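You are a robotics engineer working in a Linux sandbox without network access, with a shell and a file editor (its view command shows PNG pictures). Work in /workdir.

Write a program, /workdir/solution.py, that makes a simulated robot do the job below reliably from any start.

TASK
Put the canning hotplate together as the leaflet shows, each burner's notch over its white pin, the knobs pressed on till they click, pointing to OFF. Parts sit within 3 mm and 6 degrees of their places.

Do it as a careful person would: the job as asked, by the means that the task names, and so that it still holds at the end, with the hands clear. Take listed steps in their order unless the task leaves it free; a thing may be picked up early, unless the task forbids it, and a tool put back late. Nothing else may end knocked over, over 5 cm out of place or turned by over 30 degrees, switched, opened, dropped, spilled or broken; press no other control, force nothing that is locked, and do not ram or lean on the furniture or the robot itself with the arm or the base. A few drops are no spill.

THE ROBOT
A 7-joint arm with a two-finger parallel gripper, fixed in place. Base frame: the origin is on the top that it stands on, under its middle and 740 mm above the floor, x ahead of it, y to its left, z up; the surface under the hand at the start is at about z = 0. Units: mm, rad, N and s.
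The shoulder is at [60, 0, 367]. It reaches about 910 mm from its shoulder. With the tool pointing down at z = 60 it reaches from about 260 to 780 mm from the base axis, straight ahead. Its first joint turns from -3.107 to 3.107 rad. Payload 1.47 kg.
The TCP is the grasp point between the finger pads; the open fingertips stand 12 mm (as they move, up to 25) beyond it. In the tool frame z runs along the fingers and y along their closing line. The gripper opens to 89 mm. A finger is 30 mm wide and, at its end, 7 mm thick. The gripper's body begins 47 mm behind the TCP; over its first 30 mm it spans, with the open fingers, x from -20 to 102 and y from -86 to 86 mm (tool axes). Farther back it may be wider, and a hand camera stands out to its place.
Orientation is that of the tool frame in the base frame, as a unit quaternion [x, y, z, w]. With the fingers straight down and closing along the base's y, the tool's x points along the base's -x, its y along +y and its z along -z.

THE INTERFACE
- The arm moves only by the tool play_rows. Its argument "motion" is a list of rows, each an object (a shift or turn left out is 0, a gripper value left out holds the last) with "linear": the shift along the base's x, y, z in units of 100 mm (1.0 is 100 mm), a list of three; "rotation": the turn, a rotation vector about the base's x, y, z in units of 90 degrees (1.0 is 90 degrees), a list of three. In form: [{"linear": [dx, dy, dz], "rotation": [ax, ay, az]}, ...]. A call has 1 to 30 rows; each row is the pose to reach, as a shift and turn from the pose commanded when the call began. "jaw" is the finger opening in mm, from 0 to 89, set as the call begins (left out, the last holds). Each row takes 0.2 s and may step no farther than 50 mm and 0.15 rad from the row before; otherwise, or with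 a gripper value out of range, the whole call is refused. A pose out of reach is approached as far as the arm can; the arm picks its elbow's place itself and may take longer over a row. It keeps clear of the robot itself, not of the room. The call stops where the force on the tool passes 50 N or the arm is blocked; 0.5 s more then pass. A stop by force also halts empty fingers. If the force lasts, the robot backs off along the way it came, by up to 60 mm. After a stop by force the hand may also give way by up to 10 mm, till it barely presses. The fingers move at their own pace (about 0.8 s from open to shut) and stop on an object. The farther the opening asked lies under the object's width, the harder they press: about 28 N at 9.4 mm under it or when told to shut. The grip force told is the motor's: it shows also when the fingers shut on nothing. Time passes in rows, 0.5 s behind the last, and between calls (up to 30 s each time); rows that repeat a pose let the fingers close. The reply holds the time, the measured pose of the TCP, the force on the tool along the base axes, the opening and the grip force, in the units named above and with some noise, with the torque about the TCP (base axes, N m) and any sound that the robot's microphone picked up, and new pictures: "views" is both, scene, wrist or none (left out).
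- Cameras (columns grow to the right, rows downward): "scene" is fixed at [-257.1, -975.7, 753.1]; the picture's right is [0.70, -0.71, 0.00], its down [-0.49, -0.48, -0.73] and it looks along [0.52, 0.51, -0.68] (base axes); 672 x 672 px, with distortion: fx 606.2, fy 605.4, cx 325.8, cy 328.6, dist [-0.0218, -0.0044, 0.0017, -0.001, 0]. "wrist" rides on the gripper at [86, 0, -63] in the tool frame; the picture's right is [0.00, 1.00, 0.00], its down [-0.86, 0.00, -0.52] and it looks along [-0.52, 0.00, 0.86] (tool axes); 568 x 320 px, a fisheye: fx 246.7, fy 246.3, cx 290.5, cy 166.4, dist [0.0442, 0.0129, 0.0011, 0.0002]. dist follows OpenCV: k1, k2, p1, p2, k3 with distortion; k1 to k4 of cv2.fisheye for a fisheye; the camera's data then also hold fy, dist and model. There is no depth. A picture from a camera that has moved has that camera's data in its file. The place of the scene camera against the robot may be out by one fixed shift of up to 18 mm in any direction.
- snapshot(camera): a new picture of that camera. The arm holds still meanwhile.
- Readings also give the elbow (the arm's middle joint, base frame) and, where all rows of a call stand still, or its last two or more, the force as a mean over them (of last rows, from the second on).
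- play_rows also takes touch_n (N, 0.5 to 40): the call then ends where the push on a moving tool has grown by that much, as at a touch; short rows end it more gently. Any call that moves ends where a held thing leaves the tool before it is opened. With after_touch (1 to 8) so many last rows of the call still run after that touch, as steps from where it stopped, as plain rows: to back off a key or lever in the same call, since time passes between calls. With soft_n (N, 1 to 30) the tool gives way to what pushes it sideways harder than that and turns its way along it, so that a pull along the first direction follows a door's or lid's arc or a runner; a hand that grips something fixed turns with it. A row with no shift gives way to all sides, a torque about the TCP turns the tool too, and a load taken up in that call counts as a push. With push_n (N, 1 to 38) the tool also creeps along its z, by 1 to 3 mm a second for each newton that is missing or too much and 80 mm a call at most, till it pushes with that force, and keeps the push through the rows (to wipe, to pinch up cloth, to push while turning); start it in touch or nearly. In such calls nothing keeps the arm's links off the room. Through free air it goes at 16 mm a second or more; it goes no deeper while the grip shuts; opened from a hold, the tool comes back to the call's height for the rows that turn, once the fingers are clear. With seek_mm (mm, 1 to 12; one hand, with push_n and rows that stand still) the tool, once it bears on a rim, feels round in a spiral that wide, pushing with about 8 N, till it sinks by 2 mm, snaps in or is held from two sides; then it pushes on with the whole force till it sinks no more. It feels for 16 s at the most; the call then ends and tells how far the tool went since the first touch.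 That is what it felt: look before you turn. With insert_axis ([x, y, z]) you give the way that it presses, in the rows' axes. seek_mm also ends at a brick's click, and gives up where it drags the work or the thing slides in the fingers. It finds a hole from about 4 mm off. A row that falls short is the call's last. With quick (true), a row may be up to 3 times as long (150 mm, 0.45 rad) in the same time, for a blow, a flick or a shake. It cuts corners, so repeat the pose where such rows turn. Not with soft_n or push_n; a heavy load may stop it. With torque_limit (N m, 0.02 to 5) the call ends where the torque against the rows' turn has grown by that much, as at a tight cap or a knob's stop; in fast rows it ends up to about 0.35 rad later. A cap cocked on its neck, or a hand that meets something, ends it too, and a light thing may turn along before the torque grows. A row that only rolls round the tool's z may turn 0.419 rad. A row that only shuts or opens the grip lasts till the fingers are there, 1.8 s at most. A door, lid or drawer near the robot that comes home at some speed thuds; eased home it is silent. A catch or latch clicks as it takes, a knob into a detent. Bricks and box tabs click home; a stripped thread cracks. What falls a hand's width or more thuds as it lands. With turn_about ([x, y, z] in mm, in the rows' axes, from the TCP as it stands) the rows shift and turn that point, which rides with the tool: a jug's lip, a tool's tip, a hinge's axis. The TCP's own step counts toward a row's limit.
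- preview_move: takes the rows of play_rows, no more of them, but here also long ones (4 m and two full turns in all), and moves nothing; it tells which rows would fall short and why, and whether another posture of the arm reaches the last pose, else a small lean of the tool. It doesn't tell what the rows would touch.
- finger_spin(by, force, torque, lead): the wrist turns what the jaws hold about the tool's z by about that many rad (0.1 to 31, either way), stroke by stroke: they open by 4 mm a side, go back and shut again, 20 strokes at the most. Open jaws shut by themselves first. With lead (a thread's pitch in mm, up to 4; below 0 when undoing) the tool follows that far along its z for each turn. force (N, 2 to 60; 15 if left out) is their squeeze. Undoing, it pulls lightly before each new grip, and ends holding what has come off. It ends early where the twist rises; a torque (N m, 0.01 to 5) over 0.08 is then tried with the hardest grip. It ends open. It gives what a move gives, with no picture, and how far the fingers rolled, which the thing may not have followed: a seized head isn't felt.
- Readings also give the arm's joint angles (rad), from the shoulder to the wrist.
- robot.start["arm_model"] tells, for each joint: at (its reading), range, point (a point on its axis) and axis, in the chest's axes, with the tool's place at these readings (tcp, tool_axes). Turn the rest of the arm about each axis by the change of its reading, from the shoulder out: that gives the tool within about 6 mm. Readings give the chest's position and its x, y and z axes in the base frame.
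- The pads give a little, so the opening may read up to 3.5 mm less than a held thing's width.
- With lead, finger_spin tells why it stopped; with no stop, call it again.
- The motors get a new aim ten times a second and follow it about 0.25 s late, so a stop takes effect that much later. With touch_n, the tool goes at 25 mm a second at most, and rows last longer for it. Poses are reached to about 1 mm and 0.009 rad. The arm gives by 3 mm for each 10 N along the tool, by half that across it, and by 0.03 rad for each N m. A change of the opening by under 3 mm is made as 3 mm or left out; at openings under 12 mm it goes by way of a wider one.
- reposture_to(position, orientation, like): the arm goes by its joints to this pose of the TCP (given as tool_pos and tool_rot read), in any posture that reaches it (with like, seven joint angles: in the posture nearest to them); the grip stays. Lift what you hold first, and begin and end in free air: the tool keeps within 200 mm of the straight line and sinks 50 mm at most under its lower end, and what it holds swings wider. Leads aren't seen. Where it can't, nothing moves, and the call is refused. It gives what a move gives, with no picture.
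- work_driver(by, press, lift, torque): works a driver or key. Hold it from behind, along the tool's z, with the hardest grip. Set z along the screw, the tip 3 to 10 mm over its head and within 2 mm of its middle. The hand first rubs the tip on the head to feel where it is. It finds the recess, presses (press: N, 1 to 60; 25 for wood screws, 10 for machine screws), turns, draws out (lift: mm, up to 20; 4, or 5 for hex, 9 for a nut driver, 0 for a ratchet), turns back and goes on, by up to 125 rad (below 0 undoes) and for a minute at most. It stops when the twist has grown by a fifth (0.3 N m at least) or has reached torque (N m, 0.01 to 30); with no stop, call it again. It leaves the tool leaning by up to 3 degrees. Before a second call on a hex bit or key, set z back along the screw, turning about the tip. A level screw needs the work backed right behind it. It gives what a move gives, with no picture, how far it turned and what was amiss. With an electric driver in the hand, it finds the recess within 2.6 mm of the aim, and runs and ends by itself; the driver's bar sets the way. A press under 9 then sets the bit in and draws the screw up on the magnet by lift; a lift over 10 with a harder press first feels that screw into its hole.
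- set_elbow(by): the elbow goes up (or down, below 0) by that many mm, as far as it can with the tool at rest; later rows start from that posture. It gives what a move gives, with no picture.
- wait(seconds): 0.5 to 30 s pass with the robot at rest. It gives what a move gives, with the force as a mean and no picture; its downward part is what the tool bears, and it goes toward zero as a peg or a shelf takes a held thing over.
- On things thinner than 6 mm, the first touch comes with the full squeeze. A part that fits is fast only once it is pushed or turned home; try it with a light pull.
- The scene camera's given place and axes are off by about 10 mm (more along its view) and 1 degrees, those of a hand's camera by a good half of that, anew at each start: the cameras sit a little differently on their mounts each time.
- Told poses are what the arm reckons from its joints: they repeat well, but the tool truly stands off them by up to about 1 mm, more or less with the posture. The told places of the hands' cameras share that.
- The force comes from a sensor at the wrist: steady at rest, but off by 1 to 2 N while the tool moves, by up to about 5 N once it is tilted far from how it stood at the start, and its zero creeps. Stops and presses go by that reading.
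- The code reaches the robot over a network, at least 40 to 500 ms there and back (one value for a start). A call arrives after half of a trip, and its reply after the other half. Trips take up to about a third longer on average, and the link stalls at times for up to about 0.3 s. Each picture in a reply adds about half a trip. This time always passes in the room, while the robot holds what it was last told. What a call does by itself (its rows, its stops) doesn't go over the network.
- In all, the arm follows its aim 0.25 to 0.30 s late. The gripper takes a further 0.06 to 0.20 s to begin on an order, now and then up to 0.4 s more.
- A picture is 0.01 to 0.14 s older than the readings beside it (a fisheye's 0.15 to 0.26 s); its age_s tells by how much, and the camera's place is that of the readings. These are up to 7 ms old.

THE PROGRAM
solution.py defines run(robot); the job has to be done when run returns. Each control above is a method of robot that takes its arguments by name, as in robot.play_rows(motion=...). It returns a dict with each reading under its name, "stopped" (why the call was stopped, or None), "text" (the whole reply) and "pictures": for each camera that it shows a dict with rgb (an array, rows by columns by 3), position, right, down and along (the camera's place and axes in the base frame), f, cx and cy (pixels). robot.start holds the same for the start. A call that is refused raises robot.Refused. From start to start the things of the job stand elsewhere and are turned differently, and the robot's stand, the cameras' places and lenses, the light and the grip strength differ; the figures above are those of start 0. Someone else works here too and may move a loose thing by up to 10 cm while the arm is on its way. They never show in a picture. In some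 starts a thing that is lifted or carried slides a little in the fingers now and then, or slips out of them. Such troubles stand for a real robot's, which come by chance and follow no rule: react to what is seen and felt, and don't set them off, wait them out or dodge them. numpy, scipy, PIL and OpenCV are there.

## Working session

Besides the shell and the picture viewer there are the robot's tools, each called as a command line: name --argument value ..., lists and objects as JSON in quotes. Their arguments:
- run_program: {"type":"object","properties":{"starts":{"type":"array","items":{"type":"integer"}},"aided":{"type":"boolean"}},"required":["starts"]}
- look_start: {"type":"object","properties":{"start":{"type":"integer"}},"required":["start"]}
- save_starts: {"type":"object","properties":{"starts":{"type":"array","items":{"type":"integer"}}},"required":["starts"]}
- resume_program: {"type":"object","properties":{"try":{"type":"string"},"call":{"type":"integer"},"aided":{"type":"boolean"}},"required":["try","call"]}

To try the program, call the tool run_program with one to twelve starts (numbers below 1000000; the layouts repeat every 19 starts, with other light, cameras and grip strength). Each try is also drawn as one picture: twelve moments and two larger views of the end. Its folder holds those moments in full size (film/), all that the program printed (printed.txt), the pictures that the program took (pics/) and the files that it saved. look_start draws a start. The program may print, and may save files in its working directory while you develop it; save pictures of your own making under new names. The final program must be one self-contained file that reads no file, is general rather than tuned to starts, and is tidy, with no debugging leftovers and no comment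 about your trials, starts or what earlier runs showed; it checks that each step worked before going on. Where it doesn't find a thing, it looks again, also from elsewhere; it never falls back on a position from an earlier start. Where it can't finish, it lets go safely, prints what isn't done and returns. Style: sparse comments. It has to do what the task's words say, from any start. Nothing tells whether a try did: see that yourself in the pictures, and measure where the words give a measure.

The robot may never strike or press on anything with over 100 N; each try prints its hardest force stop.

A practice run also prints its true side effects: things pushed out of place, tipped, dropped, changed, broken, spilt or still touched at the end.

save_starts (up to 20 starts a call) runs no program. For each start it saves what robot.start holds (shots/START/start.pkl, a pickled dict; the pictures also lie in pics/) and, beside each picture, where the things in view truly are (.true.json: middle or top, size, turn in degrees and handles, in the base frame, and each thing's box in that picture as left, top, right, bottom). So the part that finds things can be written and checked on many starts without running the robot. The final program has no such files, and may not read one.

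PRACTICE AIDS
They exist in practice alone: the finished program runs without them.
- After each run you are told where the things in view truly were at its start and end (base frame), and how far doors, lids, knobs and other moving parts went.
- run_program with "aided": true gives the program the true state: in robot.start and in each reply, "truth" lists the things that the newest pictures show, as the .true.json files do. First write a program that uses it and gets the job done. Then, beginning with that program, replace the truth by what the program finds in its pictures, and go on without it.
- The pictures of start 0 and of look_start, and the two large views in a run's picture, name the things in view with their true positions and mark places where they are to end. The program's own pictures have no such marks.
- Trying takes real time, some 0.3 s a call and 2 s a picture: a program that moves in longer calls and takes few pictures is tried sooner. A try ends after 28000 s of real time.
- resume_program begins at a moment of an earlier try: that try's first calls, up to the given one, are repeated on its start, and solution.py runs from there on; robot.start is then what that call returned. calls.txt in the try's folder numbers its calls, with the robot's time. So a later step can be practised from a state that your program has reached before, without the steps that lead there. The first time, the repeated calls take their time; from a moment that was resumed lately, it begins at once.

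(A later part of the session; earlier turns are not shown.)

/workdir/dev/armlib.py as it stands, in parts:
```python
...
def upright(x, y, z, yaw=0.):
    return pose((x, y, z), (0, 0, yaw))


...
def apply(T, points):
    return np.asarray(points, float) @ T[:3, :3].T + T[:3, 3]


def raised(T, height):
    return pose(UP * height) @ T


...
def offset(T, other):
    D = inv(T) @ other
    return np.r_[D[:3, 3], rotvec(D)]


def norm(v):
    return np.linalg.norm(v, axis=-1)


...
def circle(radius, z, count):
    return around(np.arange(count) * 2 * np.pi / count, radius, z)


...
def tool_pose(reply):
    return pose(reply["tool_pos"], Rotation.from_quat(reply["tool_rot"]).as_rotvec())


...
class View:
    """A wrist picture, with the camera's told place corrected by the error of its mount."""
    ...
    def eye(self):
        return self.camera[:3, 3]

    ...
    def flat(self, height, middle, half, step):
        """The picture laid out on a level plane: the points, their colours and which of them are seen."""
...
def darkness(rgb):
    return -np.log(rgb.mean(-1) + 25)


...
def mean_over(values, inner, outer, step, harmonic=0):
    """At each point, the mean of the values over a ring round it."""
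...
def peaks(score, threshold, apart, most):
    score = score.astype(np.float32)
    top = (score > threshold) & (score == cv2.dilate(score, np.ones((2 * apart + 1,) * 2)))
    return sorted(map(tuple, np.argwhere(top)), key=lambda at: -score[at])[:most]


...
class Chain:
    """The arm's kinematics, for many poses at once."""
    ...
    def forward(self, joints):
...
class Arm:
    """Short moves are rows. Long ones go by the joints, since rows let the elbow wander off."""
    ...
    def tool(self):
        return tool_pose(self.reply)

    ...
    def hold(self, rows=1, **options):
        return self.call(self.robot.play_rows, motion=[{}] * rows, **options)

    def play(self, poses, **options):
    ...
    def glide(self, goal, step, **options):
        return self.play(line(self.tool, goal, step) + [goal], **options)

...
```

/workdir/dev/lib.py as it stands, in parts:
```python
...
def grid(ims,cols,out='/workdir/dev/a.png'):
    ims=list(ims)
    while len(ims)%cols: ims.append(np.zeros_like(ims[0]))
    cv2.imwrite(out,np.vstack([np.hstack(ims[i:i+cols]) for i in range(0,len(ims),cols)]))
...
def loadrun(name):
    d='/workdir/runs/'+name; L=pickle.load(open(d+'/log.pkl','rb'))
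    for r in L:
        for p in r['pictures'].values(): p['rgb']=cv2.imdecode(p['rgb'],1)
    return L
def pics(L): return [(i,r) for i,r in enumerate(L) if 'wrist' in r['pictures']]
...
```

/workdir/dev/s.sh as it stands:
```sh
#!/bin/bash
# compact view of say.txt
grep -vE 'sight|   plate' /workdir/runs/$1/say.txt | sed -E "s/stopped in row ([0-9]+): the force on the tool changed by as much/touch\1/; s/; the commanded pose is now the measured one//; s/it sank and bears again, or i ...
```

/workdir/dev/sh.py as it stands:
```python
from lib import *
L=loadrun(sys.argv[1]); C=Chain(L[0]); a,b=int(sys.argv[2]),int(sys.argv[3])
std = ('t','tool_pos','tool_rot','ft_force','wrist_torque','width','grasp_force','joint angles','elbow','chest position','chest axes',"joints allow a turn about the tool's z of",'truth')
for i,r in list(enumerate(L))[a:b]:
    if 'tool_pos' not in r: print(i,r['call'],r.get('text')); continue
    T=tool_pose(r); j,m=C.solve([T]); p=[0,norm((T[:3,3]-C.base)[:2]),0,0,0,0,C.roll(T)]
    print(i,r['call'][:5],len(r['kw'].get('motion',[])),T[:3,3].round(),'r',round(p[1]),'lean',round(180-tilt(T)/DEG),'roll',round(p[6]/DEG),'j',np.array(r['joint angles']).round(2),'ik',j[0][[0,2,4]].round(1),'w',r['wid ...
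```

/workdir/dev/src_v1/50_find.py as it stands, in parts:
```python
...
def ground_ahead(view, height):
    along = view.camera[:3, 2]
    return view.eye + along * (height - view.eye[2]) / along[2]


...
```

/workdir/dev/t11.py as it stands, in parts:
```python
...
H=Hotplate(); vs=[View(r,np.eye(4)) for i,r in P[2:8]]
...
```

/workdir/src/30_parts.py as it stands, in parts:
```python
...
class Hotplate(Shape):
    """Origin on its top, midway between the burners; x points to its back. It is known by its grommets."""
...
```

View /workdir/dev/a.png

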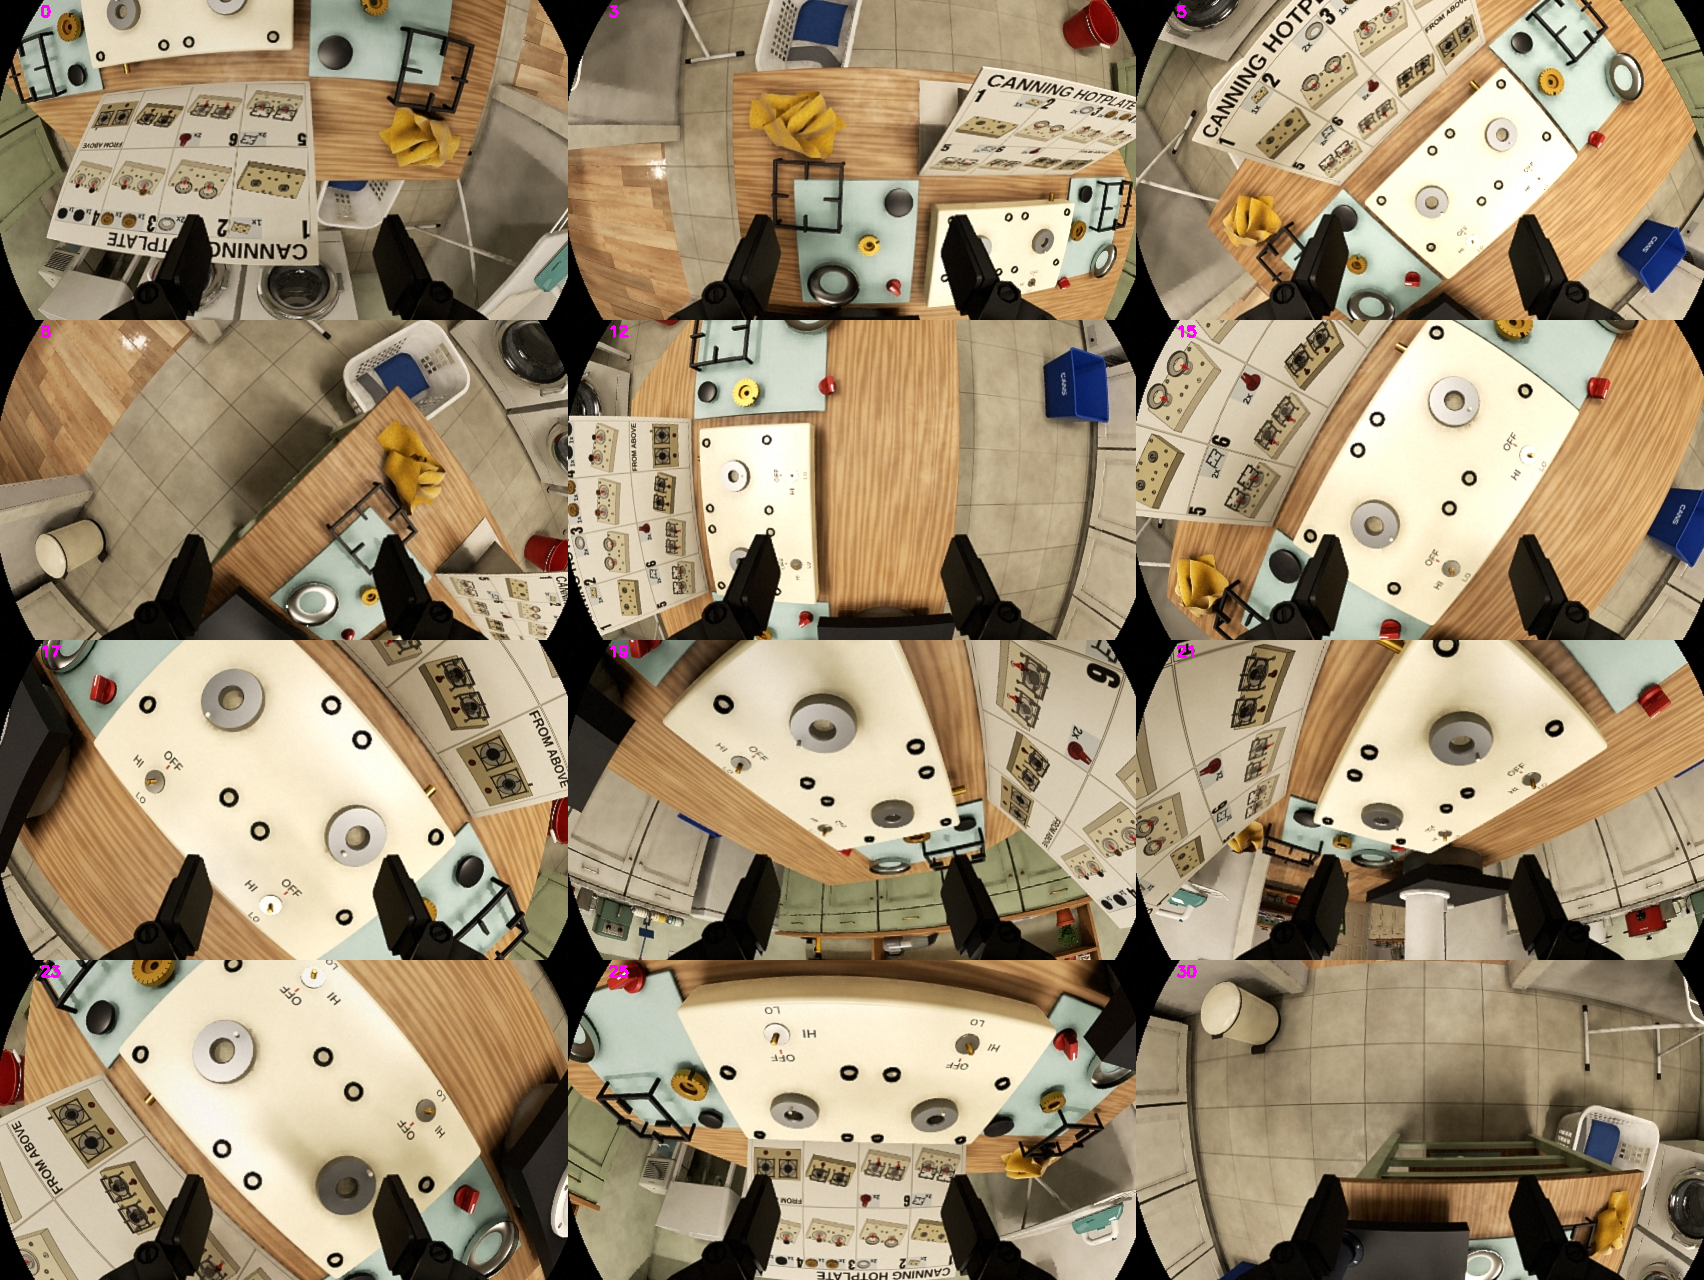

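```bash
cd /workdir/dev; cat > x5.py <<'EOF'
from lib import *
L=loadrun('023_start39'); P=dict(pics(L)); H=Hotplate()
T0=upright(289.7,-330,58); ims=[]
for i in (5,15,17,23,25,19):
    view=View(P[i],np.eye(4)); shape=H; step=1.5
    points, colours, seen = view.flat(shape.HEIGHT + 2, ground_ahead(view, shape.HEIGHT), 420, step)
    dark = darkness(colours)
    score = mean_over(dark, 5, 9, step) - np.maximum(mean_over(dark, 12, 17, step), mean_over(dark, 0, 3, step) - .3)
    pk=peaks(score * seen, .35, 6, 60); sp=np.array([points[at] for at in pk]); g=apply(T0,H.grommets)
    d=norm((g[:,None]-sp)[...,:2]); k=d.argmin(1)
    print(i,len(pk),[(int(a),round(float(score[pk[a]]),2),(sp[a]-gg)[:2].round(0).tolist()) for a,gg in zip(k,g)])
    im=np.ascontiguousarray(colours.astype(np.uint8)[:,:,::-1])
    for n,at in enumerate(pk[:30]): cv2.circle(im,(int(at[1]),int(at[0])),9,(0,0,255),1)
    ims.append(im)
grid(ims,3)
EOF
python3 x5.py
```

```text
5 60 [(14, 0.81, [12.0, 1.0]), (3, 1.11, [12.0, -8.0]), (13, 0.88, [3.0, -0.0]), (10, 0.91, [3.0, -8.0]), (5, 1.06, [10.0, 13.0]), (12, 0.9, [10.0, 4.0]), (4, 1.07, [1.0, 11.0]), (11, 0.9, [3.0, 2.0])]
15 48 [(5, 1.15, [4.0, -3.0]), (2, 1.37, [6.0, -15.0]), (4, 1.17, [-8.0, -3.0]), (3, 1.34, [-8.0, -15.0]), (1, 1.4, [4.0, 15.0]), (6, 1.14, [4.0, 3.0]), (0, 1.43, [-9.0, 13.0]), (7, 1.11, [-8.0, 1.0])]
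17 45 [(5, 1.19, [7.0, -5.0]), (0, 1.59, [5.0, -20.0]), (3, 1.23, [-10.0, -7.0]), (31, 0.42, [-65.0, -73.0]), (2, 1.47, [5.0, 17.0]), (6, 1.17, [5.0, 0.0]), (43, 0.35, [14.0, 8.0]), (4, 1.23, [-10.0, -1.0])]
23 41 [(5, 1.19, [8.0, -1.0]), (2, 1.36, [8.0, -18.0]), (3, 1.24, [-8.0, -3.0]), (1, 1.49, [-8.0, -19.0]), (6, 1.16, [5.0, 18.0]), (7, 1.13, [7.0, 4.0]), (38, 0.36, [16.0, 6.0]), (4, 1.22, [-8.0, 3.0])]
25 60 [(3, 1.68, [8.0, -1.0]), (1, 1.78, [9.0, -13.0]), (7, 0.94, [-4.0, -3.0]), (5, 1.26, [-4.0, -15.0]), (0, 1.78, [6.0, 12.0]), (2, 1.73, [8.0, 1.0]), (6, 1.06, [-6.0, 12.0]), (4, 1.38, [-4.0, 1.0])]
19 55 [(3, 1.71, [5.0, -5.0]), (1, 1.81, [5.0, -17.0]), (0, 1.81, [-7.0, -6.0]), (12, 0.49, [-69.0, -80.0]), (42, 0.37, [11.0, 8.0]), (4, 1.34, [5.0, -1.0]), (5, 1.23, [-9.0, 11.0]), (2, 1.78, [-7.0, -2.0])]
```

View /workdir/dev/a.png

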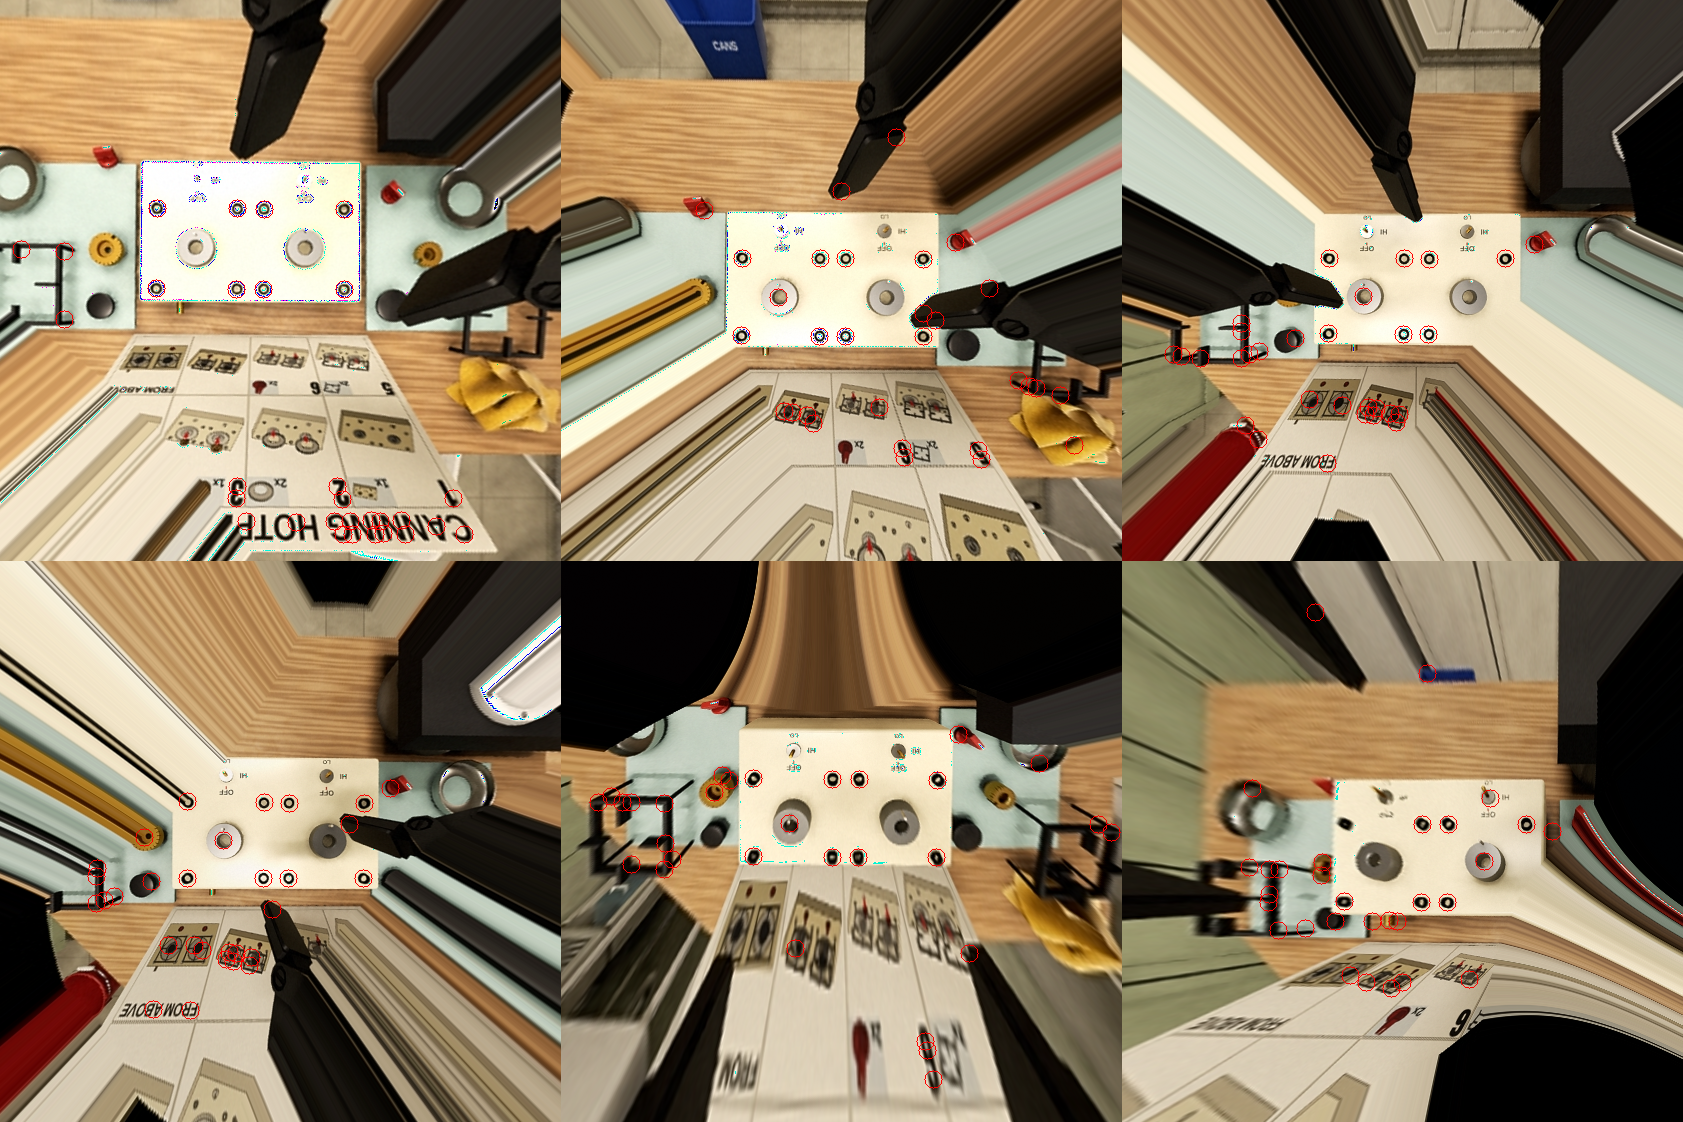

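```bash
cd /workdir; grep -h " plate \[" runs/0{16,18,20,23}_*/say.txt | grep -v "   plate" | cut -c1-120; cd dev; cat > x6.py <<'EOF'
from lib import *
L=loadrun('023_start39'); C=Chain(L[0])
r=L[42]; print(r['call'], r['joint angles'], r['tool_pos'], r['stopped'])
T=C.forward(np.array([r['joint angles']]))[0][0]; print(offset(T,tool_pose(r)))
p=L[0]['pictures']['wrist']; print({k:v for k,v in p.items() if k!='rgb'})
EOF
python3 x6.py
```

```text
[16 t32] plate [ 289.5 -329.9   58. ] [-0.03, 0.08, -0.08] [-3.4  5.9 -3.9] 0.9991673605328892
[16 t36] plate [ 289.7 -330.4   58.2] [0.02, 0.06, -0.21] [-5.5  2.6 -3.3] 1.0
[21 t43] plate [ 290.6 -330.3   58.2] [-0.07, -0.03, -0.1] [ 2.8  9.5 -0.7] 0.9843363561417972
[16 t35] plate [ 293.3 -334.5   57.8] [0.06, 0.07, 0.41] [ 0.6  1.3 -6.6] 1.0
[16 t31] plate [339.9 119.6  58.5] [-0.05, -0.0, 0.27] [0.8 2.6 4.2] 0.9949066213921901
[17 t34] plate [ 304.2 -340.9   58. ] [-0.08, -0.0, -0.61] [4.5 4.  0.9] 0.9941956882255389
[18 t33] plate [ 290.7 -330.5   58.3] [-0.11, -0.04, -0.01] [ 2.4  9.5 -0.6] 0.9811475409836066
[15 t30] plate [ 293.2 -334.5   57.7] [0.08, 0.14, 0.31] [ 0.8  1.3 -6.7] 1.0
[20 t43] plate [ 289.5 -330.5   57.7] [0.02, 0.1, -0.14] [-3.8  6.  -1.6] 0.9983333333333333
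[15 t26] plate [ 290.7 -331.    55.9] [-0.08, -0.03, -0.15] [-4.1 -5.5  7.5] 1.0
[17 t28] plate [ 305.3 -335.1   57.5] [0.01, -0.05, -1.67] [-1.5  2.8  1.4] 1.0
[16 t27] plate [ 303.8 -335.9   59.2] [0.01, -0.03, 1.74] [7.2 0.6 9.4] 1.0
[17 t27] plate [ 290.  -329.5   57.9] [-0.01, 0.07, -0.06] [4.1 0.4 1. ] 0.9966777408637874
[19 t33] plate [ 303.2 -340.9   58.3] [0.03, -0.05, 0.77] [1.7 9.1 2. ] 0.9866999168744804
[16 t29] plate [ 309.4 -337.    58.3] [-0.0, -0.03, 0.58] [ -6.3  -2.8 -15.8] 1.0
[19 t33] plate [ 290.6 -330.8   58.1] [-0.03, -0.04, -0.08] [ 2.3  1.1 -0.7] 0.9975308641975309
[16 t34] plate [ 289.9 -330.6   58.1] [-0.04, 0.05, -0.06] [0.8 2.9 0. ] 0.9950124688279302
[15 t27] plate [ 352.9 -187.9   58.1] [-0.05, -0.05, -0.53] [-6.1  4.8 -8.8] 0.9974248927038627
[17 t30] plate [ 297.9 -233.7   57.6] [-0.01, 0.02, -1.2] [0.1 7.1 5. ] 0.992274678111588
[17 t29] plate [ 307.8 -337.5   57.7] [-0.08, -0.04, -1.44] [0.  1.6 0.8] 1.0
[16 t28] plate [ 289.7 -329.2   58.2] [-0.0, 0.07, 0.13] [-6.1  2.6  3.3] 1.0
[25 t51] plate [ 277.  -338.4   58. ] [0.0, 0.0, 0.0] [0. 0. 0.] 0.0
[107 t252] plate [ 277.4 -337.4   58. ] [0.0, 0.0, 0.0] [0. 0. 0.] 0.0
[203 t468] plate [ 278.  -338.3   58. ] [0.0, 0.0, 0.0] [0. 0. 0.] 0.0
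[245 t571] plate [ 277.4 -337.7   58. ] [0.0, 0.0, 0.0] [0. 0. 0.] 0.0
[315 t722] plate [ 276.9 -338.2   58. ] [0.0, 0.0, 0.0] [0. 0. 0.] 0.0
[16 t28] plate [ 307.2 -335.6   57.9] [-0.02, -0.12, -1.69] [-1.4  1.5  2.8] 1.0
[15 t29] plate [ 303.9 -336.9   58. ] [-0.04, -0.1, 1.55] [ 0.6 -3.   7.4] 1.0
[15 t28] plate [340.4 120.3  58.3] [-0.03, 0.02, 0.06] [0.5 1.4 7.3] 1.0
[16 t33] plate [ 290.1 -330.2   57.8] [0.04, 0.02, 0.05] [-0.5  3.2  7.7] 0.9933277731442869
[15 t25] plate [ 303.8 -340.5   57.9] [-0.01, 0.07, 0.84] [-3.5  0.9  1. ] 1.0
[16 t28] plate [ 309.2 -336.1   58.4] [0.02, -0.01, 0.36] [ 2.6  3.  -2.7] 0.9991755976916735
play_rows [3.012, -0.799, -0.724, 2.51, -0.737, 0.955, 0.562] [-151.9, 337.3, 381.6] None
[-0.1   0.1  -0.02 -0.    0.    0.  ]
{'position': array([ 356.9, -153.3,  415.9]), 'right': array([-0.,  1., -0.]), 'down': array([0.85, 0.  , 0.52]), 'along': array([ 0.52, -0.  , -0.85]), 'f': 246.7, 'cx': 290.5, 'cy': 166.4, 'fy': 246.3, 'dist': array([0.04, 0.01, 0.  , 0.  ]), 'model': 'fisheye', 'age_s': 0.179}
```

```bash
cd /workdir; dev/s.sh 023_start42 210 | grep -v SWING | sed -n '1,75p'
```

```text
[15 t28] plate [340.4 120.3 58.3] [-0.03, 0.02, 0.06] [0.5 1.4 7.3] 1.0
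[16 t30] REFUSED it found no way there; nothing moved
[23 t52] plan drip ring cost 0.2 = 0.0 + 0.0 + 0.2 rolls -73 -69 lean 0
[26 t57] take drip ring [237.5 505. 8.4] tilt 0.5 m 0.86 n 3 moved [0.8 -0.2 1. 2.6 3.7 0.] ERR [0.6 0.1 0.4] tilt 0
[29 t62] shut 6.1 27.3 None [0.2 0.1 0.2 0.1 0.1 0.] [0.0, 0.8, 0.3]
[33 t67] hand m 0.94 [1.2 -0.1 0.6 0.1 -0.1 0.] [-0.3, 0.1, -0.7] ERR [0.2 0.2 1.] tilt 1
[34 t74] down gap 0.4 [-0.2 0.6 0.4 0.4 -0.1 -0.4] touch29 [0.0, 0.0, 0.5] [0.04, -0.01, 0.01]
[37 t78] sits drip ring m 0.92 [0.4 0.5 0.7 0.2 -0. 0.] ERR [0.4 0.4 1.] tilt 0
[40 t84] plan drip ring cost 0.3 = 0.0 + 0.1 + 0.2 rolls 95 97 lean 0
[43 t93] take drip ring [189.3 -280.4 8.3] tilt 0.3 m 0.89 n 3 moved [-0.2 -0.1 1.4 -2.2 0.8 0.] ERR [0.3 0.6 0.3] tilt 0
[46 t99] shut 5.1 26.6 None [-0.2 -0.4 -0.1 -0.1 -0. -0.4] [0.2, 0.3, -0.1]
[48 t102] TROUBLE the drip ring slipped out of the fingers
[54 t114] sits drip ring m 0.81 [-0.9 0.1 -0.8 1. 1.5 -0.] ERR [-0.7 0.6 -0.6] tilt 0
[56 t118] REFUSED it found no way there; nothing moved
[61 t132] plan drip ring cost 0.2 = 0.0 + 0.1 + 0.2 rolls 107 109 lean 0
[64 t140] take drip ring [200.9 -294.2 8.7] tilt 0.4 m 0.88 n 3 moved [-0.3 0. 3.2 -3.8 2.1 -0.] ERR [-0. 0.8 0.7] tilt 0
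[67 t145] shut 5.1 26.7 None [0.3 -0.3 -0.1 -0. 0.1 -0.3] [-0.6, -0.3, 0.4]
[72 t153] wide 0.27 0.97 [2.8 -0.2 -6.5 -0.5 -2.9 0.2]
[72 t153] hand m 0.97 [2.8 -0.2 -6.5 -0.5 -2.9 0.2] [0.1, -0.3, -0.4] ERR [0.4 0.9 0.5] tilt 3
[73 t160] down gap 0.4 [0.2 -0.7 0.4 -0.2 -0.1 -0.] touch27 [-0.5, 0.0, 0.5] [-0.03, -0.08, 0.02]
[76 t163] sits drip ring m 0.93 [0.4 -0.3 0.7 -0.5 0. -0.] ERR [0.9 0.4 0.7] tilt 0
[79 t170] plan large burner head cost 1.8 = 0.8 + 0.4 + 0.6 rolls -33 9 lean 0
[82 t177] take large burner head [349.3 -132.7 8.4] tilt 0.5 m 0.93 n 3 moved [0.5 -0. 0.6 -0.3 -1.3 -0.2] ERR [0.4 0.3 0.4] tilt 0 yaw -0.1
[85 t183] shut 55.1 26.7 None [0.5 0.3 -0.2 -0.2 -0.1 0.3] [-0.2, 0.1, 0.2]
[90 t190] wide 0.81 0.93 [1.3 1. -4.2 2.8 -3.1 4.]
[90 t190] hand m 0.93 [1.3 1. -4.2 2.8 -3.1 4.] [0.0, 0.1, -2.2] ERR [0.5 0.2 -0.1] tilt 4 yaw 5.0
[92 t193] hand m 0.91 [0.1 -0.1 -0.1 0.1 -0.3 -1.5] [-0.2, -0.1, -2.1] ERR [0.3 0.1 -0.4] tilt 0 yaw 2.6
[93 t197] down gap 7.4 [0.1 0. 7.4 -0.1 -0.1 -0.] touch14 [0.1, 0.0, -1.9] [-0.01, 0.03, 0.02]
[95 t200] down gap 8.0 [-0.3 -0.2 8. -0.1 -0.1 -0.] touch7 a [0.2, 0.0, -2.1] [-0.01, 0.04, 0.02]
[97 t205] down gap 0.0 [0.6 0.3 0. -0.1 -0.2 -0.1] touch15 [-0.1, 0.1, -1.9] [-0.04, -0.02, 0.02]
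[100 t209] sits large burner head m 0.91 [0.1 0.9 -0.4 0.6 -0.5 0.5] ERR [0.5 0.9 -0.1] tilt 0 yaw 1.6
[106 t222] REFUSED it found no way there; nothing moved
[113 t238] plan small burner head cost 1.7 = 0.6 + 0.1 + 0.6 rolls -132 8 lean 0
[116 t246] take small burner head [337.4 425.6 7.6] tilt 1.8 m 0.91 n 3 moved [2.4 2.1 1.8 5.7 -6.4 0.6] ERR [0.4 0.3 -0.4] tilt 0 yaw 1.1
[119 t252] shut 43.5 26.7 None [0.8 0.2 0.3 0.1 0.1 -0.3] [-0.6, -0.2, 0.3]
[123 t259] hand m 0.87 [0.4 -0.3 0.5 -0.3 0.6 -0.6] [-0.1, -0.4, -1.3] ERR [-0. -0.1 -0.2] tilt 2 yaw 0.4
[124 t263] down gap 7.8 [0.1 0.1 7.8 -0. 0.2 0.2] touch15 [0.1, -0.2, -1.2] [0.03, 0.01, 0.02]
[126 t266] down gap 7.6 [0.1 -0.2 7.6 0.2 -0.4 -0.2] touch7 a [-1.0, 0.3, -0.7] [0.01, -0.01, 0.02]
[128 t270] down gap 7.1 [0. -0. 7.1 -0. 0.2 0.3] touch7 a [-0.9, 0.2, -0.2] [0.0, -0.04, 0.02]
[130 t273] down gap 7.2 [0.5 -0.2 7.2 -0. 0.1 -0.2] touch8 a [0.0, -0.4, -1.6] [0.05, 0.01, 0.02]
[132 t276] down gap 7.4 [0.7 -0.1 7.4 -0.1 -0.4 -0.] touch7 a [-0.9, -0.3, -0.7] [-0.01, 0.02, 0.02]
[134 t280] down gap 7.5 [0.3 0.3 7.5 0. -0.1 0.1] touch8 a [-0.3, 0.3, -0.3] [0.03, 0.04, 0.02]
[136 t283] hand m 0.87 [-0.2 -0.1 0.2 0.2 0.2 -0.4] [0.0, -0.1, -1.6] ERR [0.2 0.5 -0.6] tilt 1 yaw 0.4
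[137 t288] down gap 0.2 [-0.1 -0.2 0.2 0.2 0.2 0.3] touch22 [0.3, 0.1, -0.3] [0.01, -0.01, 0.01]
[140 t292] sits small burner head m 0.89 [-1. -0.4 0.4 -0.2 1. 0.7] ERR [-0.2 0.8 0.1] tilt 0 yaw 0.8
[144 t297] plan large burner cap cost 0.6 = 0.0 + 0.0 + 0.6 rolls 133 129 lean 0
[147 t304] take large burner cap [424.4 387.4 8.3] tilt 0.8 m 1.00 n 3 moved [0.3 0.3 0.9 1.4 -1.9 0.] ERR [0.3 0.4 0.3] tilt 0
[150 t309] shut 57.5 26.4 None [-0.1 0.3 -0.1 -0. 0.2 -0.4] [-0.3, -0.3, 0.6]
[154 t315] wide 0.80 0.80 [-0.1 -0.6 0.2 -0.3 -0. -0.]
[154 t315] hand m 0.80 [-0. -0.6 0.3 -0.3 -0.1 0.] [0.3, -0.1, -1.9] ERR [0.4 0.5 1.2] tilt 0
[155 t320] down gap 0.8 [0. 0. 0.8 -0.1 -0. -0.3] touch19 [0.0, 0.2, -2.0] [-0.03, 0.0, 0.02]
[158 t324] sits large burner cap m 0.75 [-0.7 -0.2 -0. -0.2 0.6 0.] ERR [-0.1 0.7 -0.1] tilt 0
[163 t333] plan small burner cap cost 0.6 = 0.0 + 0.1 + 0.5 rolls -115 -112 lean 0
[169 t345] take small burner cap [451.3 -137.5 8.6] tilt 1.0 m 0.93 n 3 moved [-0.4 -0.3 -0.7 -1.9 1.8 -0.] ERR [0.2 0.4 0.6] tilt 0
[172 t351] shut 45.2 26.2 None [-0.6 -0.3 -0.2 -0.3 0.3 -0.] [-0.4, -0.1, 0.1]
[174 t354] heard ['heard: thud']
[175 t354] TROUBLE the small burner cap slipped out of the fingers
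[181 t365] sits large burner cap m 0.76 [0.5 -0.8 2.4 0.8 -3.2 -0.] ERR [-0.5 -0.7 2.7] tilt 0
[183 t367] sits small burner head m 0.89 [-1. -0. -0.1 0.4 1.7 -0.2] ERR [-0.1 0.5 0.1] tilt 0 yaw -0.1
[188 t377] plan small burner cap cost 1.4 = 0.2 + 0.8 + 0.4 rolls -84 -81 lean 12
[193 t384] take small burner cap [495.5 -165.3 -0.9] tilt 10.0 m 0.92 n 3 moved [-0.9 0.1 -1.1 1.2 10.8 0.] ERR [-0.1 0.9 -4.] tilt 170
[196 t390] shut 45.9 26.1 None [-0.1 0.5 -0.3 0.3 -0.1 0.1] [-0.2, -0.5, -0.5]
[202 t399] wide 0.78 0.80 [1.4 0.2 0.2 -0.9 0.5 0.4]
[202 t399] hand m 0.78 [0.9 0.2 -0.1 -0.9 0.6 0.2] [-0.6, -0.2, -2.1] ERR [0.2 -0. -3.1] tilt 179
[203 t404] down gap 2.0 [0.7 -0.4 2. -0.3 -0.6 -0.2] touch16 [-0.1, -0.3, -0.8] [0.07, 0.01, 0.01]
[206 t408] sits small burner cap m 0.70 [-0.2 0. 1.5 0.3 1. 0.] ERR [0.1 0.6 -4.1] tilt 180
[210 t416] plan pan support cost 0.7 = 0.4 + 0.0 + 0.2 rolls 32 60 lean 10
[213 t423] take pan support [458.9 567. 3.7] tilt 2.5 m 0.84 n 3 moved [-0.2 -0.2 0.4 0. 0.1 0.1] ERR [-0.4 0.8 -0.3] tilt 3 yaw 0.4
[216 t429] shut 6.1 27.8 None [0.4 -0.6 0.3 0. -0. 0.] [-0.2, -1.0, -0.4]
[221 t438] hand m 0.96 [0.4 0.6 0.5 0.1 -0.3 0.1] [-0.2, -0.3, -4.0] ERR [0.6 1. -0.6] tilt 0 yaw 0.1
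[223 t441] hand m 0.96 [-0.1 -0.1 -0.2 0. 0. 0.] [0.1, -0.5, -3.9] ERR [0.1 1.1 0.1] tilt 0 yaw 0.1
[224 t446] down gap -0.2 [-0.6 0.6 -0.2 -0.1 0.2 0.1] touch17 [0.3, -0.1, -2.9] [-0.09, 0.01, 0.02]
[227 t450] sits pan support m 0.87 [-0.3 0.6 -0.3 0. -0. 0.1] ERR [-0. 0.8 -0.3] tilt 0 yaw 0.2
[231 t456] plan pan support cost 0.3 = 0.0 + 0.0 + 0.3 rolls -5 -6 lean 0
[234 t463] take pan support [459.3 -282.2 3.8] tilt 3.7 m 0.97 n 3 moved [-0.2 0. 0. -0. 0.1 -0.] ERR [0.5 0.8 -0.2] tilt 4 yaw 0.1
```

```bash
cd /workdir; for s in 42 43 45; do echo "=== $s"; dev/s.sh 023_start$s 200 | grep -v SWING | grep -B2 -A0 TROUBLE; done; cd dev; python3 sh.py 023_start42 46 49 | cut -c1-260;  python3 sh.py 023_start42 172 176 | cut -c1-260; python3 sh.py 016_start0 34 37 | cut -c1-260; for s in 38 40 41 42 43 44 45; do echo == $s; ./s.sh 023_start$s | grep -E "hand|wide" | awk '{print}' | grep -E "wide" | awk '$5-$4>.1' | cut -c1-100; done
```

```text
=== 42
[43 t93] take drip ring [189.3 -280.4 8.3] tilt 0.3 m 0.89 n 3 moved [-0.2 -0.1 1.4 -2.2 0.8 0.] ERR [0.3 0.6 0.3] tilt 0
[46 t99] shut 5.1 26.6 None [-0.2 -0.4 -0.1 -0.1 -0. -0.4] [0.2, 0.3, -0.1]
[48 t102] TROUBLE the drip ring slipped out of the fingers
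--
[172 t351] shut 45.2 26.2 None [-0.6 -0.3 -0.2 -0.3 0.3 -0.] [-0.4, -0.1, 0.1]
[174 t354] heard ['heard: thud']
[175 t354] TROUBLE the small burner cap slipped out of the fingers
--
[234 t463] take pan support [459.3 -282.2 3.8] tilt 3.7 m 0.97 n 3 moved [-0.2 0. 0. -0. 0.1 -0.] ERR [0.5 0.8 -0.2] tilt 4 yaw 0.1
[237 t468] shut 6.1 27.6 None [0.5 -0.3 -0.4 0. 0.1 0.2] [-0.2, -1.6, -0.2]
[238 t471] TROUBLE the pan support slipped out of the fingers
=== 43
[25 t56] plan drip ring cost 1.9 = 1.6 + 0.1 + 0.2 rolls 94 92 lean 13
[28 t63] take drip ring [186.9 54.7 7.8] tilt 3.0 m 0.36 n 2 moved [0. 0. 0. -0. 0. 0.] ERR [2.9 30.1 -0.2] tilt 0
[28 t63] TROUBLE the drip ring has moved
--
[115 t262] take small burner head [287.6 -30.7 8.1] tilt 1.4 m 0.82 n 3 moved [-0.8 -0.9 0.8 -2.3 2.4 -0.4] ERR [-0.1 -0.5 0.1] tilt 0 yaw -0.2
[118 t268] shut 43.5 26.7 None [-0.8 0.3 -0.1 -0.1 -0. 0.] [0.5, 0.4, -0.1]
[119 t270] TROUBLE the small burner head slipped out of the fingers
=== 45
[86 t164] take small burner head [284.5 -79.6 8.6] tilt 0.9 m 0.95 n 3 moved [-0. 0. -0.2 -0. 0.1 0.] ERR [-0.6 0.3 0.6] tilt 0 yaw -2.1
[89 t170] shut 0.0 22.4 None [-0. 0. -0. 0.3 -0.2 0.2] [-0.5, 0.2, 0.3]
[91 t173] TROUBLE the small burner head was not gripped
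--
[121 t227] take large burner cap [365.2 -79.9 8.5] tilt 0.6 m 0.96 n 3 moved [0.3 0.1 0.5 -0.1 -0.7 0.] ERR [-0.8 0.2 0.5] tilt 0
[124 t233] shut 56.8 27.7 None [0.5 0.6 0.5 0. 0. 0.2] [0.0, -0.3, 0.4]
[126 t236] TROUBLE the large burner cap slipped out of the fingers
--
[210 t390] wide 0.11 0.94 [9.7 -0. -7.9 -0.1 -13.2 0.]
[210 t390] hand m 0.94 [9.7 -0. -7.9 -0.1 -13.2 0.] [-0.5, -0.4, -3.0] ERR [0.1 1.2 -0.5] tilt 14 yaw 0.1
[210 t390] TROUBLE the pan support has slid too far in the fingers
46 play_ 1 [ 217. -329.   41.] r 364 lean 0 roll 95 j [-1.12  0.4  -0.01  2.6  -0.02  0.14 -1.64] ik [-1.1 -0.  -0. ] w 5.1 [0.2, 0.3, -0.1] ['mean force: [0.16, 0.14, 0.06]']
47 play_ 4 [ 218. -329.   57.] r 365 lean 0 roll 95 j [-1.12  0.34 -0.    2.61 -0.02  0.18 -1.64] ik [-1.1 -0.  -0. ] w 5.1 [0.2, 0.2, -0.6] []
48 repos 0 [ 219. -333.  124.] r 369 lean 1 roll 95 j [-1.12  0.1  -0.01  2.63 -0.01  0.4  -1.64] ik [-1.1 -0.  -0. ] w 0.0 [0.5, -1.4, 1.6] ['stopped: the held thing left the tool; the commanded pose is now the measured one']
172 play_ 1 [ 452. -138.   38.] r 415 lean 1 roll -116 j [-0.34  0.49  0.    2.41  0.07  0.24  1.96] ik [-0.4  0.   0. ] w 45.2 [-0.4, -0.1, 0.1] ['mean force: [-0.36, -0.05, 0.19]']
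173 play_ 4 [ 452. -138.   54.] r 415 lean 1 roll -116 j [-0.33  0.44 -0.    2.42  0.07  0.28  1.96] ik [-0.4  0.   0. ] w 45.2 [-0.1, -0.4, -1.4] []
174 repos 0 [ 452. -138.  144.] r 416 lean 1 roll -116 j [-0.3   0.17 -0.04  2.44  0.05  0.53  1.98] ik [-0.3  0.   0. ] w 40.1 [0.3, -0.1, 0.0] ['heard: thud']
175 repos 0 [ 451. -137.  142.] r 415 lean 1 roll -116 j [-0.3   0.17 -0.04  2.45  0.05  0.53  1.98] ik [-0.3  0.   0. ] w 0.0 [-0.1, 0.1, -0.3] ['stopped: the held thing left the tool; the commanded pose is now the measured one']
34 play_ 1 [230.  98.  41.] r 197 lean 13 roll -75 j [ 0.24  0.22  0.18  2.94 -0.57  0.23  1.77] ik [ 0.7 -0.1 -0.2] w 5.9 [0.0, 0.2, -0.3] ['mean force: [-0.11, 0.11, -0.42]']
35 play_ 4 [230.  98.  57.] r 196 lean 13 roll -75 j [ 0.16  0.12  0.3   2.98 -0.39  0.29  1.64] ik [ 0.6 -0.1 -0.2] w 5.9 [0.2, 0.1, -1.1] []
36 play_ 11 [275. 106. 142.] r 240 lean 12 roll -75 j [ 0.14 -0.24  0.39  2.87  0.05  0.7   1.32] ik [ 0.5  0.  -0.1] w 0.0 [0.0, 0.2, -0.2] ['stopped in row 4: the held thing left the tool; the commanded pose is now the measured one']
== 38
[35 t64] wide 0.31 0.93 [1.8 0.7 -4.4 1.8 -4.1 0.3]
== 40
[35 t72] wide 0.28 0.86 [1.8 -1.6 -1.1 0.4 -1.6 0.2]
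== 41
[51 t102] wide 0.56 0.88 [2.1 1.8 2.4 2.7 -2.5 -0.]
== 42
[72 t153] wide 0.27 0.97 [2.8 -0.2 -6.5 -0.5 -2.9 0.2]
[90 t190] wide 0.81 0.93 [1.3 1. -4.2 2.8 -3.1 4.]
[263 t516] wide 0.36 0.85 [6.3 0.7 -7. 0.2 -7.6 0.1]
[286 t561] wide 0.80 0.97 [-1. 0.4 -1.4 -0.4 2. -0.4]
== 43
[56 t130] wide 0.48 0.92 [2.4 -1.4 -4.7 0.3 -3.5 -0.]
[74 t172] wide 0.37 0.86 [0.8 0.6 4.4 7.1 0.7 -0.1]
== 44
[66 t134] wide 0.66 0.86 [1.4 0.3 2.1 1.5 -0.5 0.]
== 45
[42 t77] wide 0.37 0.88 [1. -0.7 -2.7 0.3 -1.4 0.1]
[210 t390] wide 0.11 0.94 [9.7 -0. -7.9 -0.1 -13.2 0.]
```

```bash
cd /workdir; sed -n 168,176p runs/023_start42/calls.txt; cat dev/armlib.py > solution.py; cat >> solution.py <<'EOF'

def run(robot):
    np.set_printoptions(precision=1, suppress=True, linewidth=200)
    arm = Arm(robot); T0 = arm.tool
    def cap():
        c = [t for t in arm.reply.get('truth', []) if 'small burner cap' in t['name']]
        return [(t['centre'], t['tilt']) for t in c]
    arm.glide(raised(T0, -4.5), 2); arm.hold(jaw=45); arm.hold(jaw=0, views='wrist'); print(arm.reply['t'], arm.tool[:3,3], arm.width, cap())
    for k in range(14):
        s = arm.play([raised(arm.tool, 12)] * 2, views='wrist')
        print(arm.reply['t'], arm.tool[:3,3], arm.width, arm.reply['grasp_force'], s, cap())
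EOF
```

```text
168 344.1 s reposture_to
169 345.0 s play_rows
170 347.9 s play_rows
171 349.0 s play_rows
172 350.7 s play_rows
173 352.2 s play_rows
174 353.5 s reposture_to
175 354.3 s reposture_to
176 355.8 s play_rows
```

resume_program --try "runs/023_start42" --call 170 --aided true

```text
start 42: the program ran to its end; ended at 363 s after 17 calls; force stops 0; side effects: none; picture: runs/024_start42/film.png
truly, at the start (base frame, mm): canning hotplate middle [320.0, 120.0, 40.0], turned -90.0 degrees; drip ring middle [237.0, 505.0, 16.0], turned -90.0 degrees; large burner head middle [349.0, -133.0, 19.0], turned 167.0 degrees; large burner cap middle [424.0, 387.0, 16.0], turned 131.0 degrees; pan support middle [460.0, 567.0, 28.0], turned 175.0 degrees; drip ring middle [189.0, -281.0, 16.0], turned -30.0 degrees; small burner head middle [337.0, 425.0, 19.0], turned -180.0 degrees; small burner cap middle [451.0, -138.0, 16.0], turned -125.0 degrees; pan support middle [460.0, -284.0, 28.0], turned 49.0 degrees; canning hotplate knob middle [230.0, 370.0, 21.0], turned -50.0 degrees; canning hotplate knob middle [244.0, -118.0, 21.0], turned -110.0 degrees; burner board middle [325.0, 455.0, 4.0], turned -90.0 degrees; canning hotplate leaflet middle [580.0, 120.0, 133.0], turned -90.0 degrees
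truly, at the end (base frame, mm): canning hotplate middle [320.0, 120.0, 40.0], turned -90.0 degrees; drip ring middle [340.0, 207.0, 66.0], turned -119.0 degrees; large burner head middle [340.0, 206.0, 71.0], turned -90.0 degrees; large burner cap middle [340.0, 207.0, 84.0], turned 115.0 degrees; pan support middle [460.0, 567.0, 28.0], turned 175.0 degrees; drip ring middle [341.0, 34.0, 66.0], turned 41.0 degrees; small burner head middle [340.0, 34.0, 71.0], turned -95.0 degrees; small burner cap middle [499.0, -175.0, 8.0], turned -173.0 degrees; pan support middle [460.0, -284.0, 28.0], turned 49.0 degrees; canning hotplate knob middle [230.0, 370.0, 21.0], turned -50.0 degrees; canning hotplate knob middle [244.0, -118.0, 21.0], turned -110.0 degrees; second burner board middle [325.0, -215.0, 4.0], turned -90.0 degrees; canning hotplate leaflet middle [580.0, 120.0, 133.0], turned -90.0 degrees
346.7 [ 451.3 -137.8   33.9] 45.2 [([451.0, -138.0, 16.0], 0)]
348.0 [ 451.  -137.7   46. ] 45.2 25.4 None [([451.0, -138.0, 28.0], 0)]
349.2 [ 451.1 -137.4   58. ] 45.2 25.5 None [([451.0, -138.0, 40.0], 0)]
350.4 [ 451.4 -137.6   69.7] 45.2 25.4 None [([451.0, -138.0, 51.0], 0)]
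351.6 [ 450.7 -137.5   82. ] 45.2 26.0 None [([450.0, -138.0, 64.0], 0)]
352.8 [ 451.2 -137.6   94.2] 45.2 25.8 None [([451.0, -138.0, 76.0], 0)]
354.0 [ 450.9 -137.4  105.7] 45.2 25.6 None [([451.0, -138.0, 88.0], 0)]
355.2 [ 451.  -137.5  118.1] 45.2 25.7 None [([451.0, -138.0, 100.0], 0)]
356.4 [ 451.3 -137.6  130.5] 40.1 1.6 None [([467.0, -141.0, 31.0], 74)]
357.1 [ 451.6 -137.7  131.9] 0.0 23.2 stopped in row 1: the held thing left the tool; the commanded pose is now the measured one [([499.0, -175.0, 8.0], 180)]
358.4 [ 451.2 -137.6  144.2] 0.0 23.2 None [([499.0, -175.0, 8.0], 180)]
359.6 [ 451.6 -138.1  155.9] 0.0 22.4 None [([499.0, -175.0, 8.0], 180)]
360.7 [ 451.  -137.7  167.7] 0.0 22.3 None [([499.0, -175.0, 8.0], 180)]
361.9 [ 451.2 -137.7  180.2] 0.0 22.6 None [([499.0, -175.0, 8.0], 180)]
363.2 [ 451.5 -138.2  192.2] 0.0 22.6 None [([499.0, -175.0, 8.0], 180)]
```

```bash
cd /workdir; cat dev/armlib.py > solution.py; cat >> solution.py <<'EOF'

def run(robot):
    np.set_printoptions(precision=1, suppress=True, linewidth=200)
    arm = Arm(robot); T0 = arm.tool
    def cap():
        c = [t for t in arm.reply.get('truth', []) if 'small burner cap' in t['name']]
        return [(t['centre'], t['tilt']) for t in c]
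    arm.hold(jaw=43.5); arm.hold(views='wrist'); print(arm.reply['t'], arm.tool[:3,3], arm.width, arm.reply['grasp_force'], cap())
    arm.glide(raised(arm.tool, 76), 10)
    for k in range(12):
        s = arm.play([raised(arm.tool, 3)], views='wrist')
        print(arm.reply['t'], arm.tool[:3,3], arm.width, arm.reply['grasp_force'], s, cap(), arm.reply['ft_force'])
EOF
```

```text
(no output)
```

resume_program --try "runs/023_start42" --call 170 --aided true

```text
start 42: the program ran to its end; ended at 360 s after 15 calls; force stops 0; side effects: small cover is still touched; picture: runs/025_start42/film.png
truly, at the start (base frame, mm): canning hotplate middle [320.0, 120.0, 40.0], turned -90.0 degrees; drip ring middle [237.0, 505.0, 16.0], turned -90.0 degrees; large burner head middle [349.0, -133.0, 19.0], turned 167.0 degrees; large burner cap middle [424.0, 387.0, 16.0], turned 131.0 degrees; pan support middle [460.0, 567.0, 28.0], turned 175.0 degrees; drip ring middle [189.0, -281.0, 16.0], turned -30.0 degrees; small burner head middle [337.0, 425.0, 19.0], turned -180.0 degrees; small burner cap middle [451.0, -138.0, 16.0], turned -125.0 degrees; pan support middle [460.0, -284.0, 28.0], turned 49.0 degrees; canning hotplate knob middle [230.0, 370.0, 21.0], turned -50.0 degrees; canning hotplate knob middle [244.0, -118.0, 21.0], turned -110.0 degrees; burner board middle [325.0, 455.0, 4.0], turned -90.0 degrees; canning hotplate leaflet middle [580.0, 120.0, 133.0], turned -90.0 degrees
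truly, at the end (base frame, mm): canning hotplate middle [320.0, 120.0, 40.0], turned -90.0 degrees; drip ring middle [340.0, 207.0, 66.0], turned -119.0 degrees; large burner head middle [340.0, 206.0, 71.0], turned -90.0 degrees; large burner cap middle [340.0, 207.0, 84.0], turned 115.0 degrees; pan support middle [460.0, 567.0, 28.0], turned 175.0 degrees; drip ring middle [341.0, 34.0, 66.0], turned 41.0 degrees; small burner head middle [340.0, 34.0, 71.0], turned -95.0 degrees; small burner cap middle [451.0, -138.0, 128.0], turned -125.0 degrees; pan support middle [460.0, -284.0, 28.0], turned 49.0 degrees; canning hotplate knob middle [230.0, 370.0, 21.0], turned -50.0 degrees; canning hotplate knob middle [244.0, -118.0, 21.0], turned -110.0 degrees; second burner board middle [325.0, -215.0, 4.0], turned -90.0 degrees; canning hotplate leaflet middle [580.0, 120.0, 133.0], turned -90.0 degrees
345.4 [ 451.3 -137.8   38.3] 45.2 18.4 [([451.0, -138.0, 16.0], 0)]
348.9 [ 451.1 -137.7  117.3] 45.2 18.1 None [([451.0, -138.0, 95.0], 0)] [0.3, -0.3, -1.3]
349.9 [ 451.3 -137.4  120.5] 45.2 18.2 None [([451.0, -138.0, 98.0], 0)] [-0.1, -0.3, -1.6]
350.9 [ 451.6 -137.7  123.5] 45.2 18.1 None [([451.0, -138.0, 101.0], 0)] [0.1, -0.3, -1.2]
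351.9 [ 451.4 -137.7  126.2] 45.2 18.7 None [([451.0, -138.0, 104.0], 0)] [0.1, -0.2, -1.8]
352.9 [ 451.3 -137.5  129.4] 45.2 18.5 None [([451.0, -138.0, 107.0], 0)] [-0.1, -0.7, -1.6]
353.9 [ 451.2 -137.5  132.1] 45.2 18.3 None [([451.0, -138.0, 110.0], 0)] [0.0, -0.8, -1.3]
354.9 [ 451.3 -137.6  135.1] 45.2 18.4 None [([451.0, -138.0, 113.0], 0)] [0.0, -0.5, -1.6]
356.0 [ 451.2 -137.5  138. ] 45.2 18.3 None [([451.0, -138.0, 116.0], 0)] [-0.4, -0.1, -1.4]
357.1 [ 451.3 -137.6  141.3] 45.2 19.0 None [([451.0, -138.0, 119.0], 0)] [-0.4, -0.4, -1.4]
358.1 [ 451.5 -137.6  144.5] 45.2 18.4 None [([451.0, -138.0, 122.0], 0)] [-0.3, -0.2, -1.9]
359.1 [ 451.4 -137.6  146.9] 45.2 17.7 None [([451.0, -138.0, 125.0], 0)] [-0.2, 0.2, -1.8]
360.1 [ 451.5 -137.5  150.9] 45.2 18.6 None [([451.0, -138.0, 128.0], 0)] [0.1, -0.2, -1.4]
```

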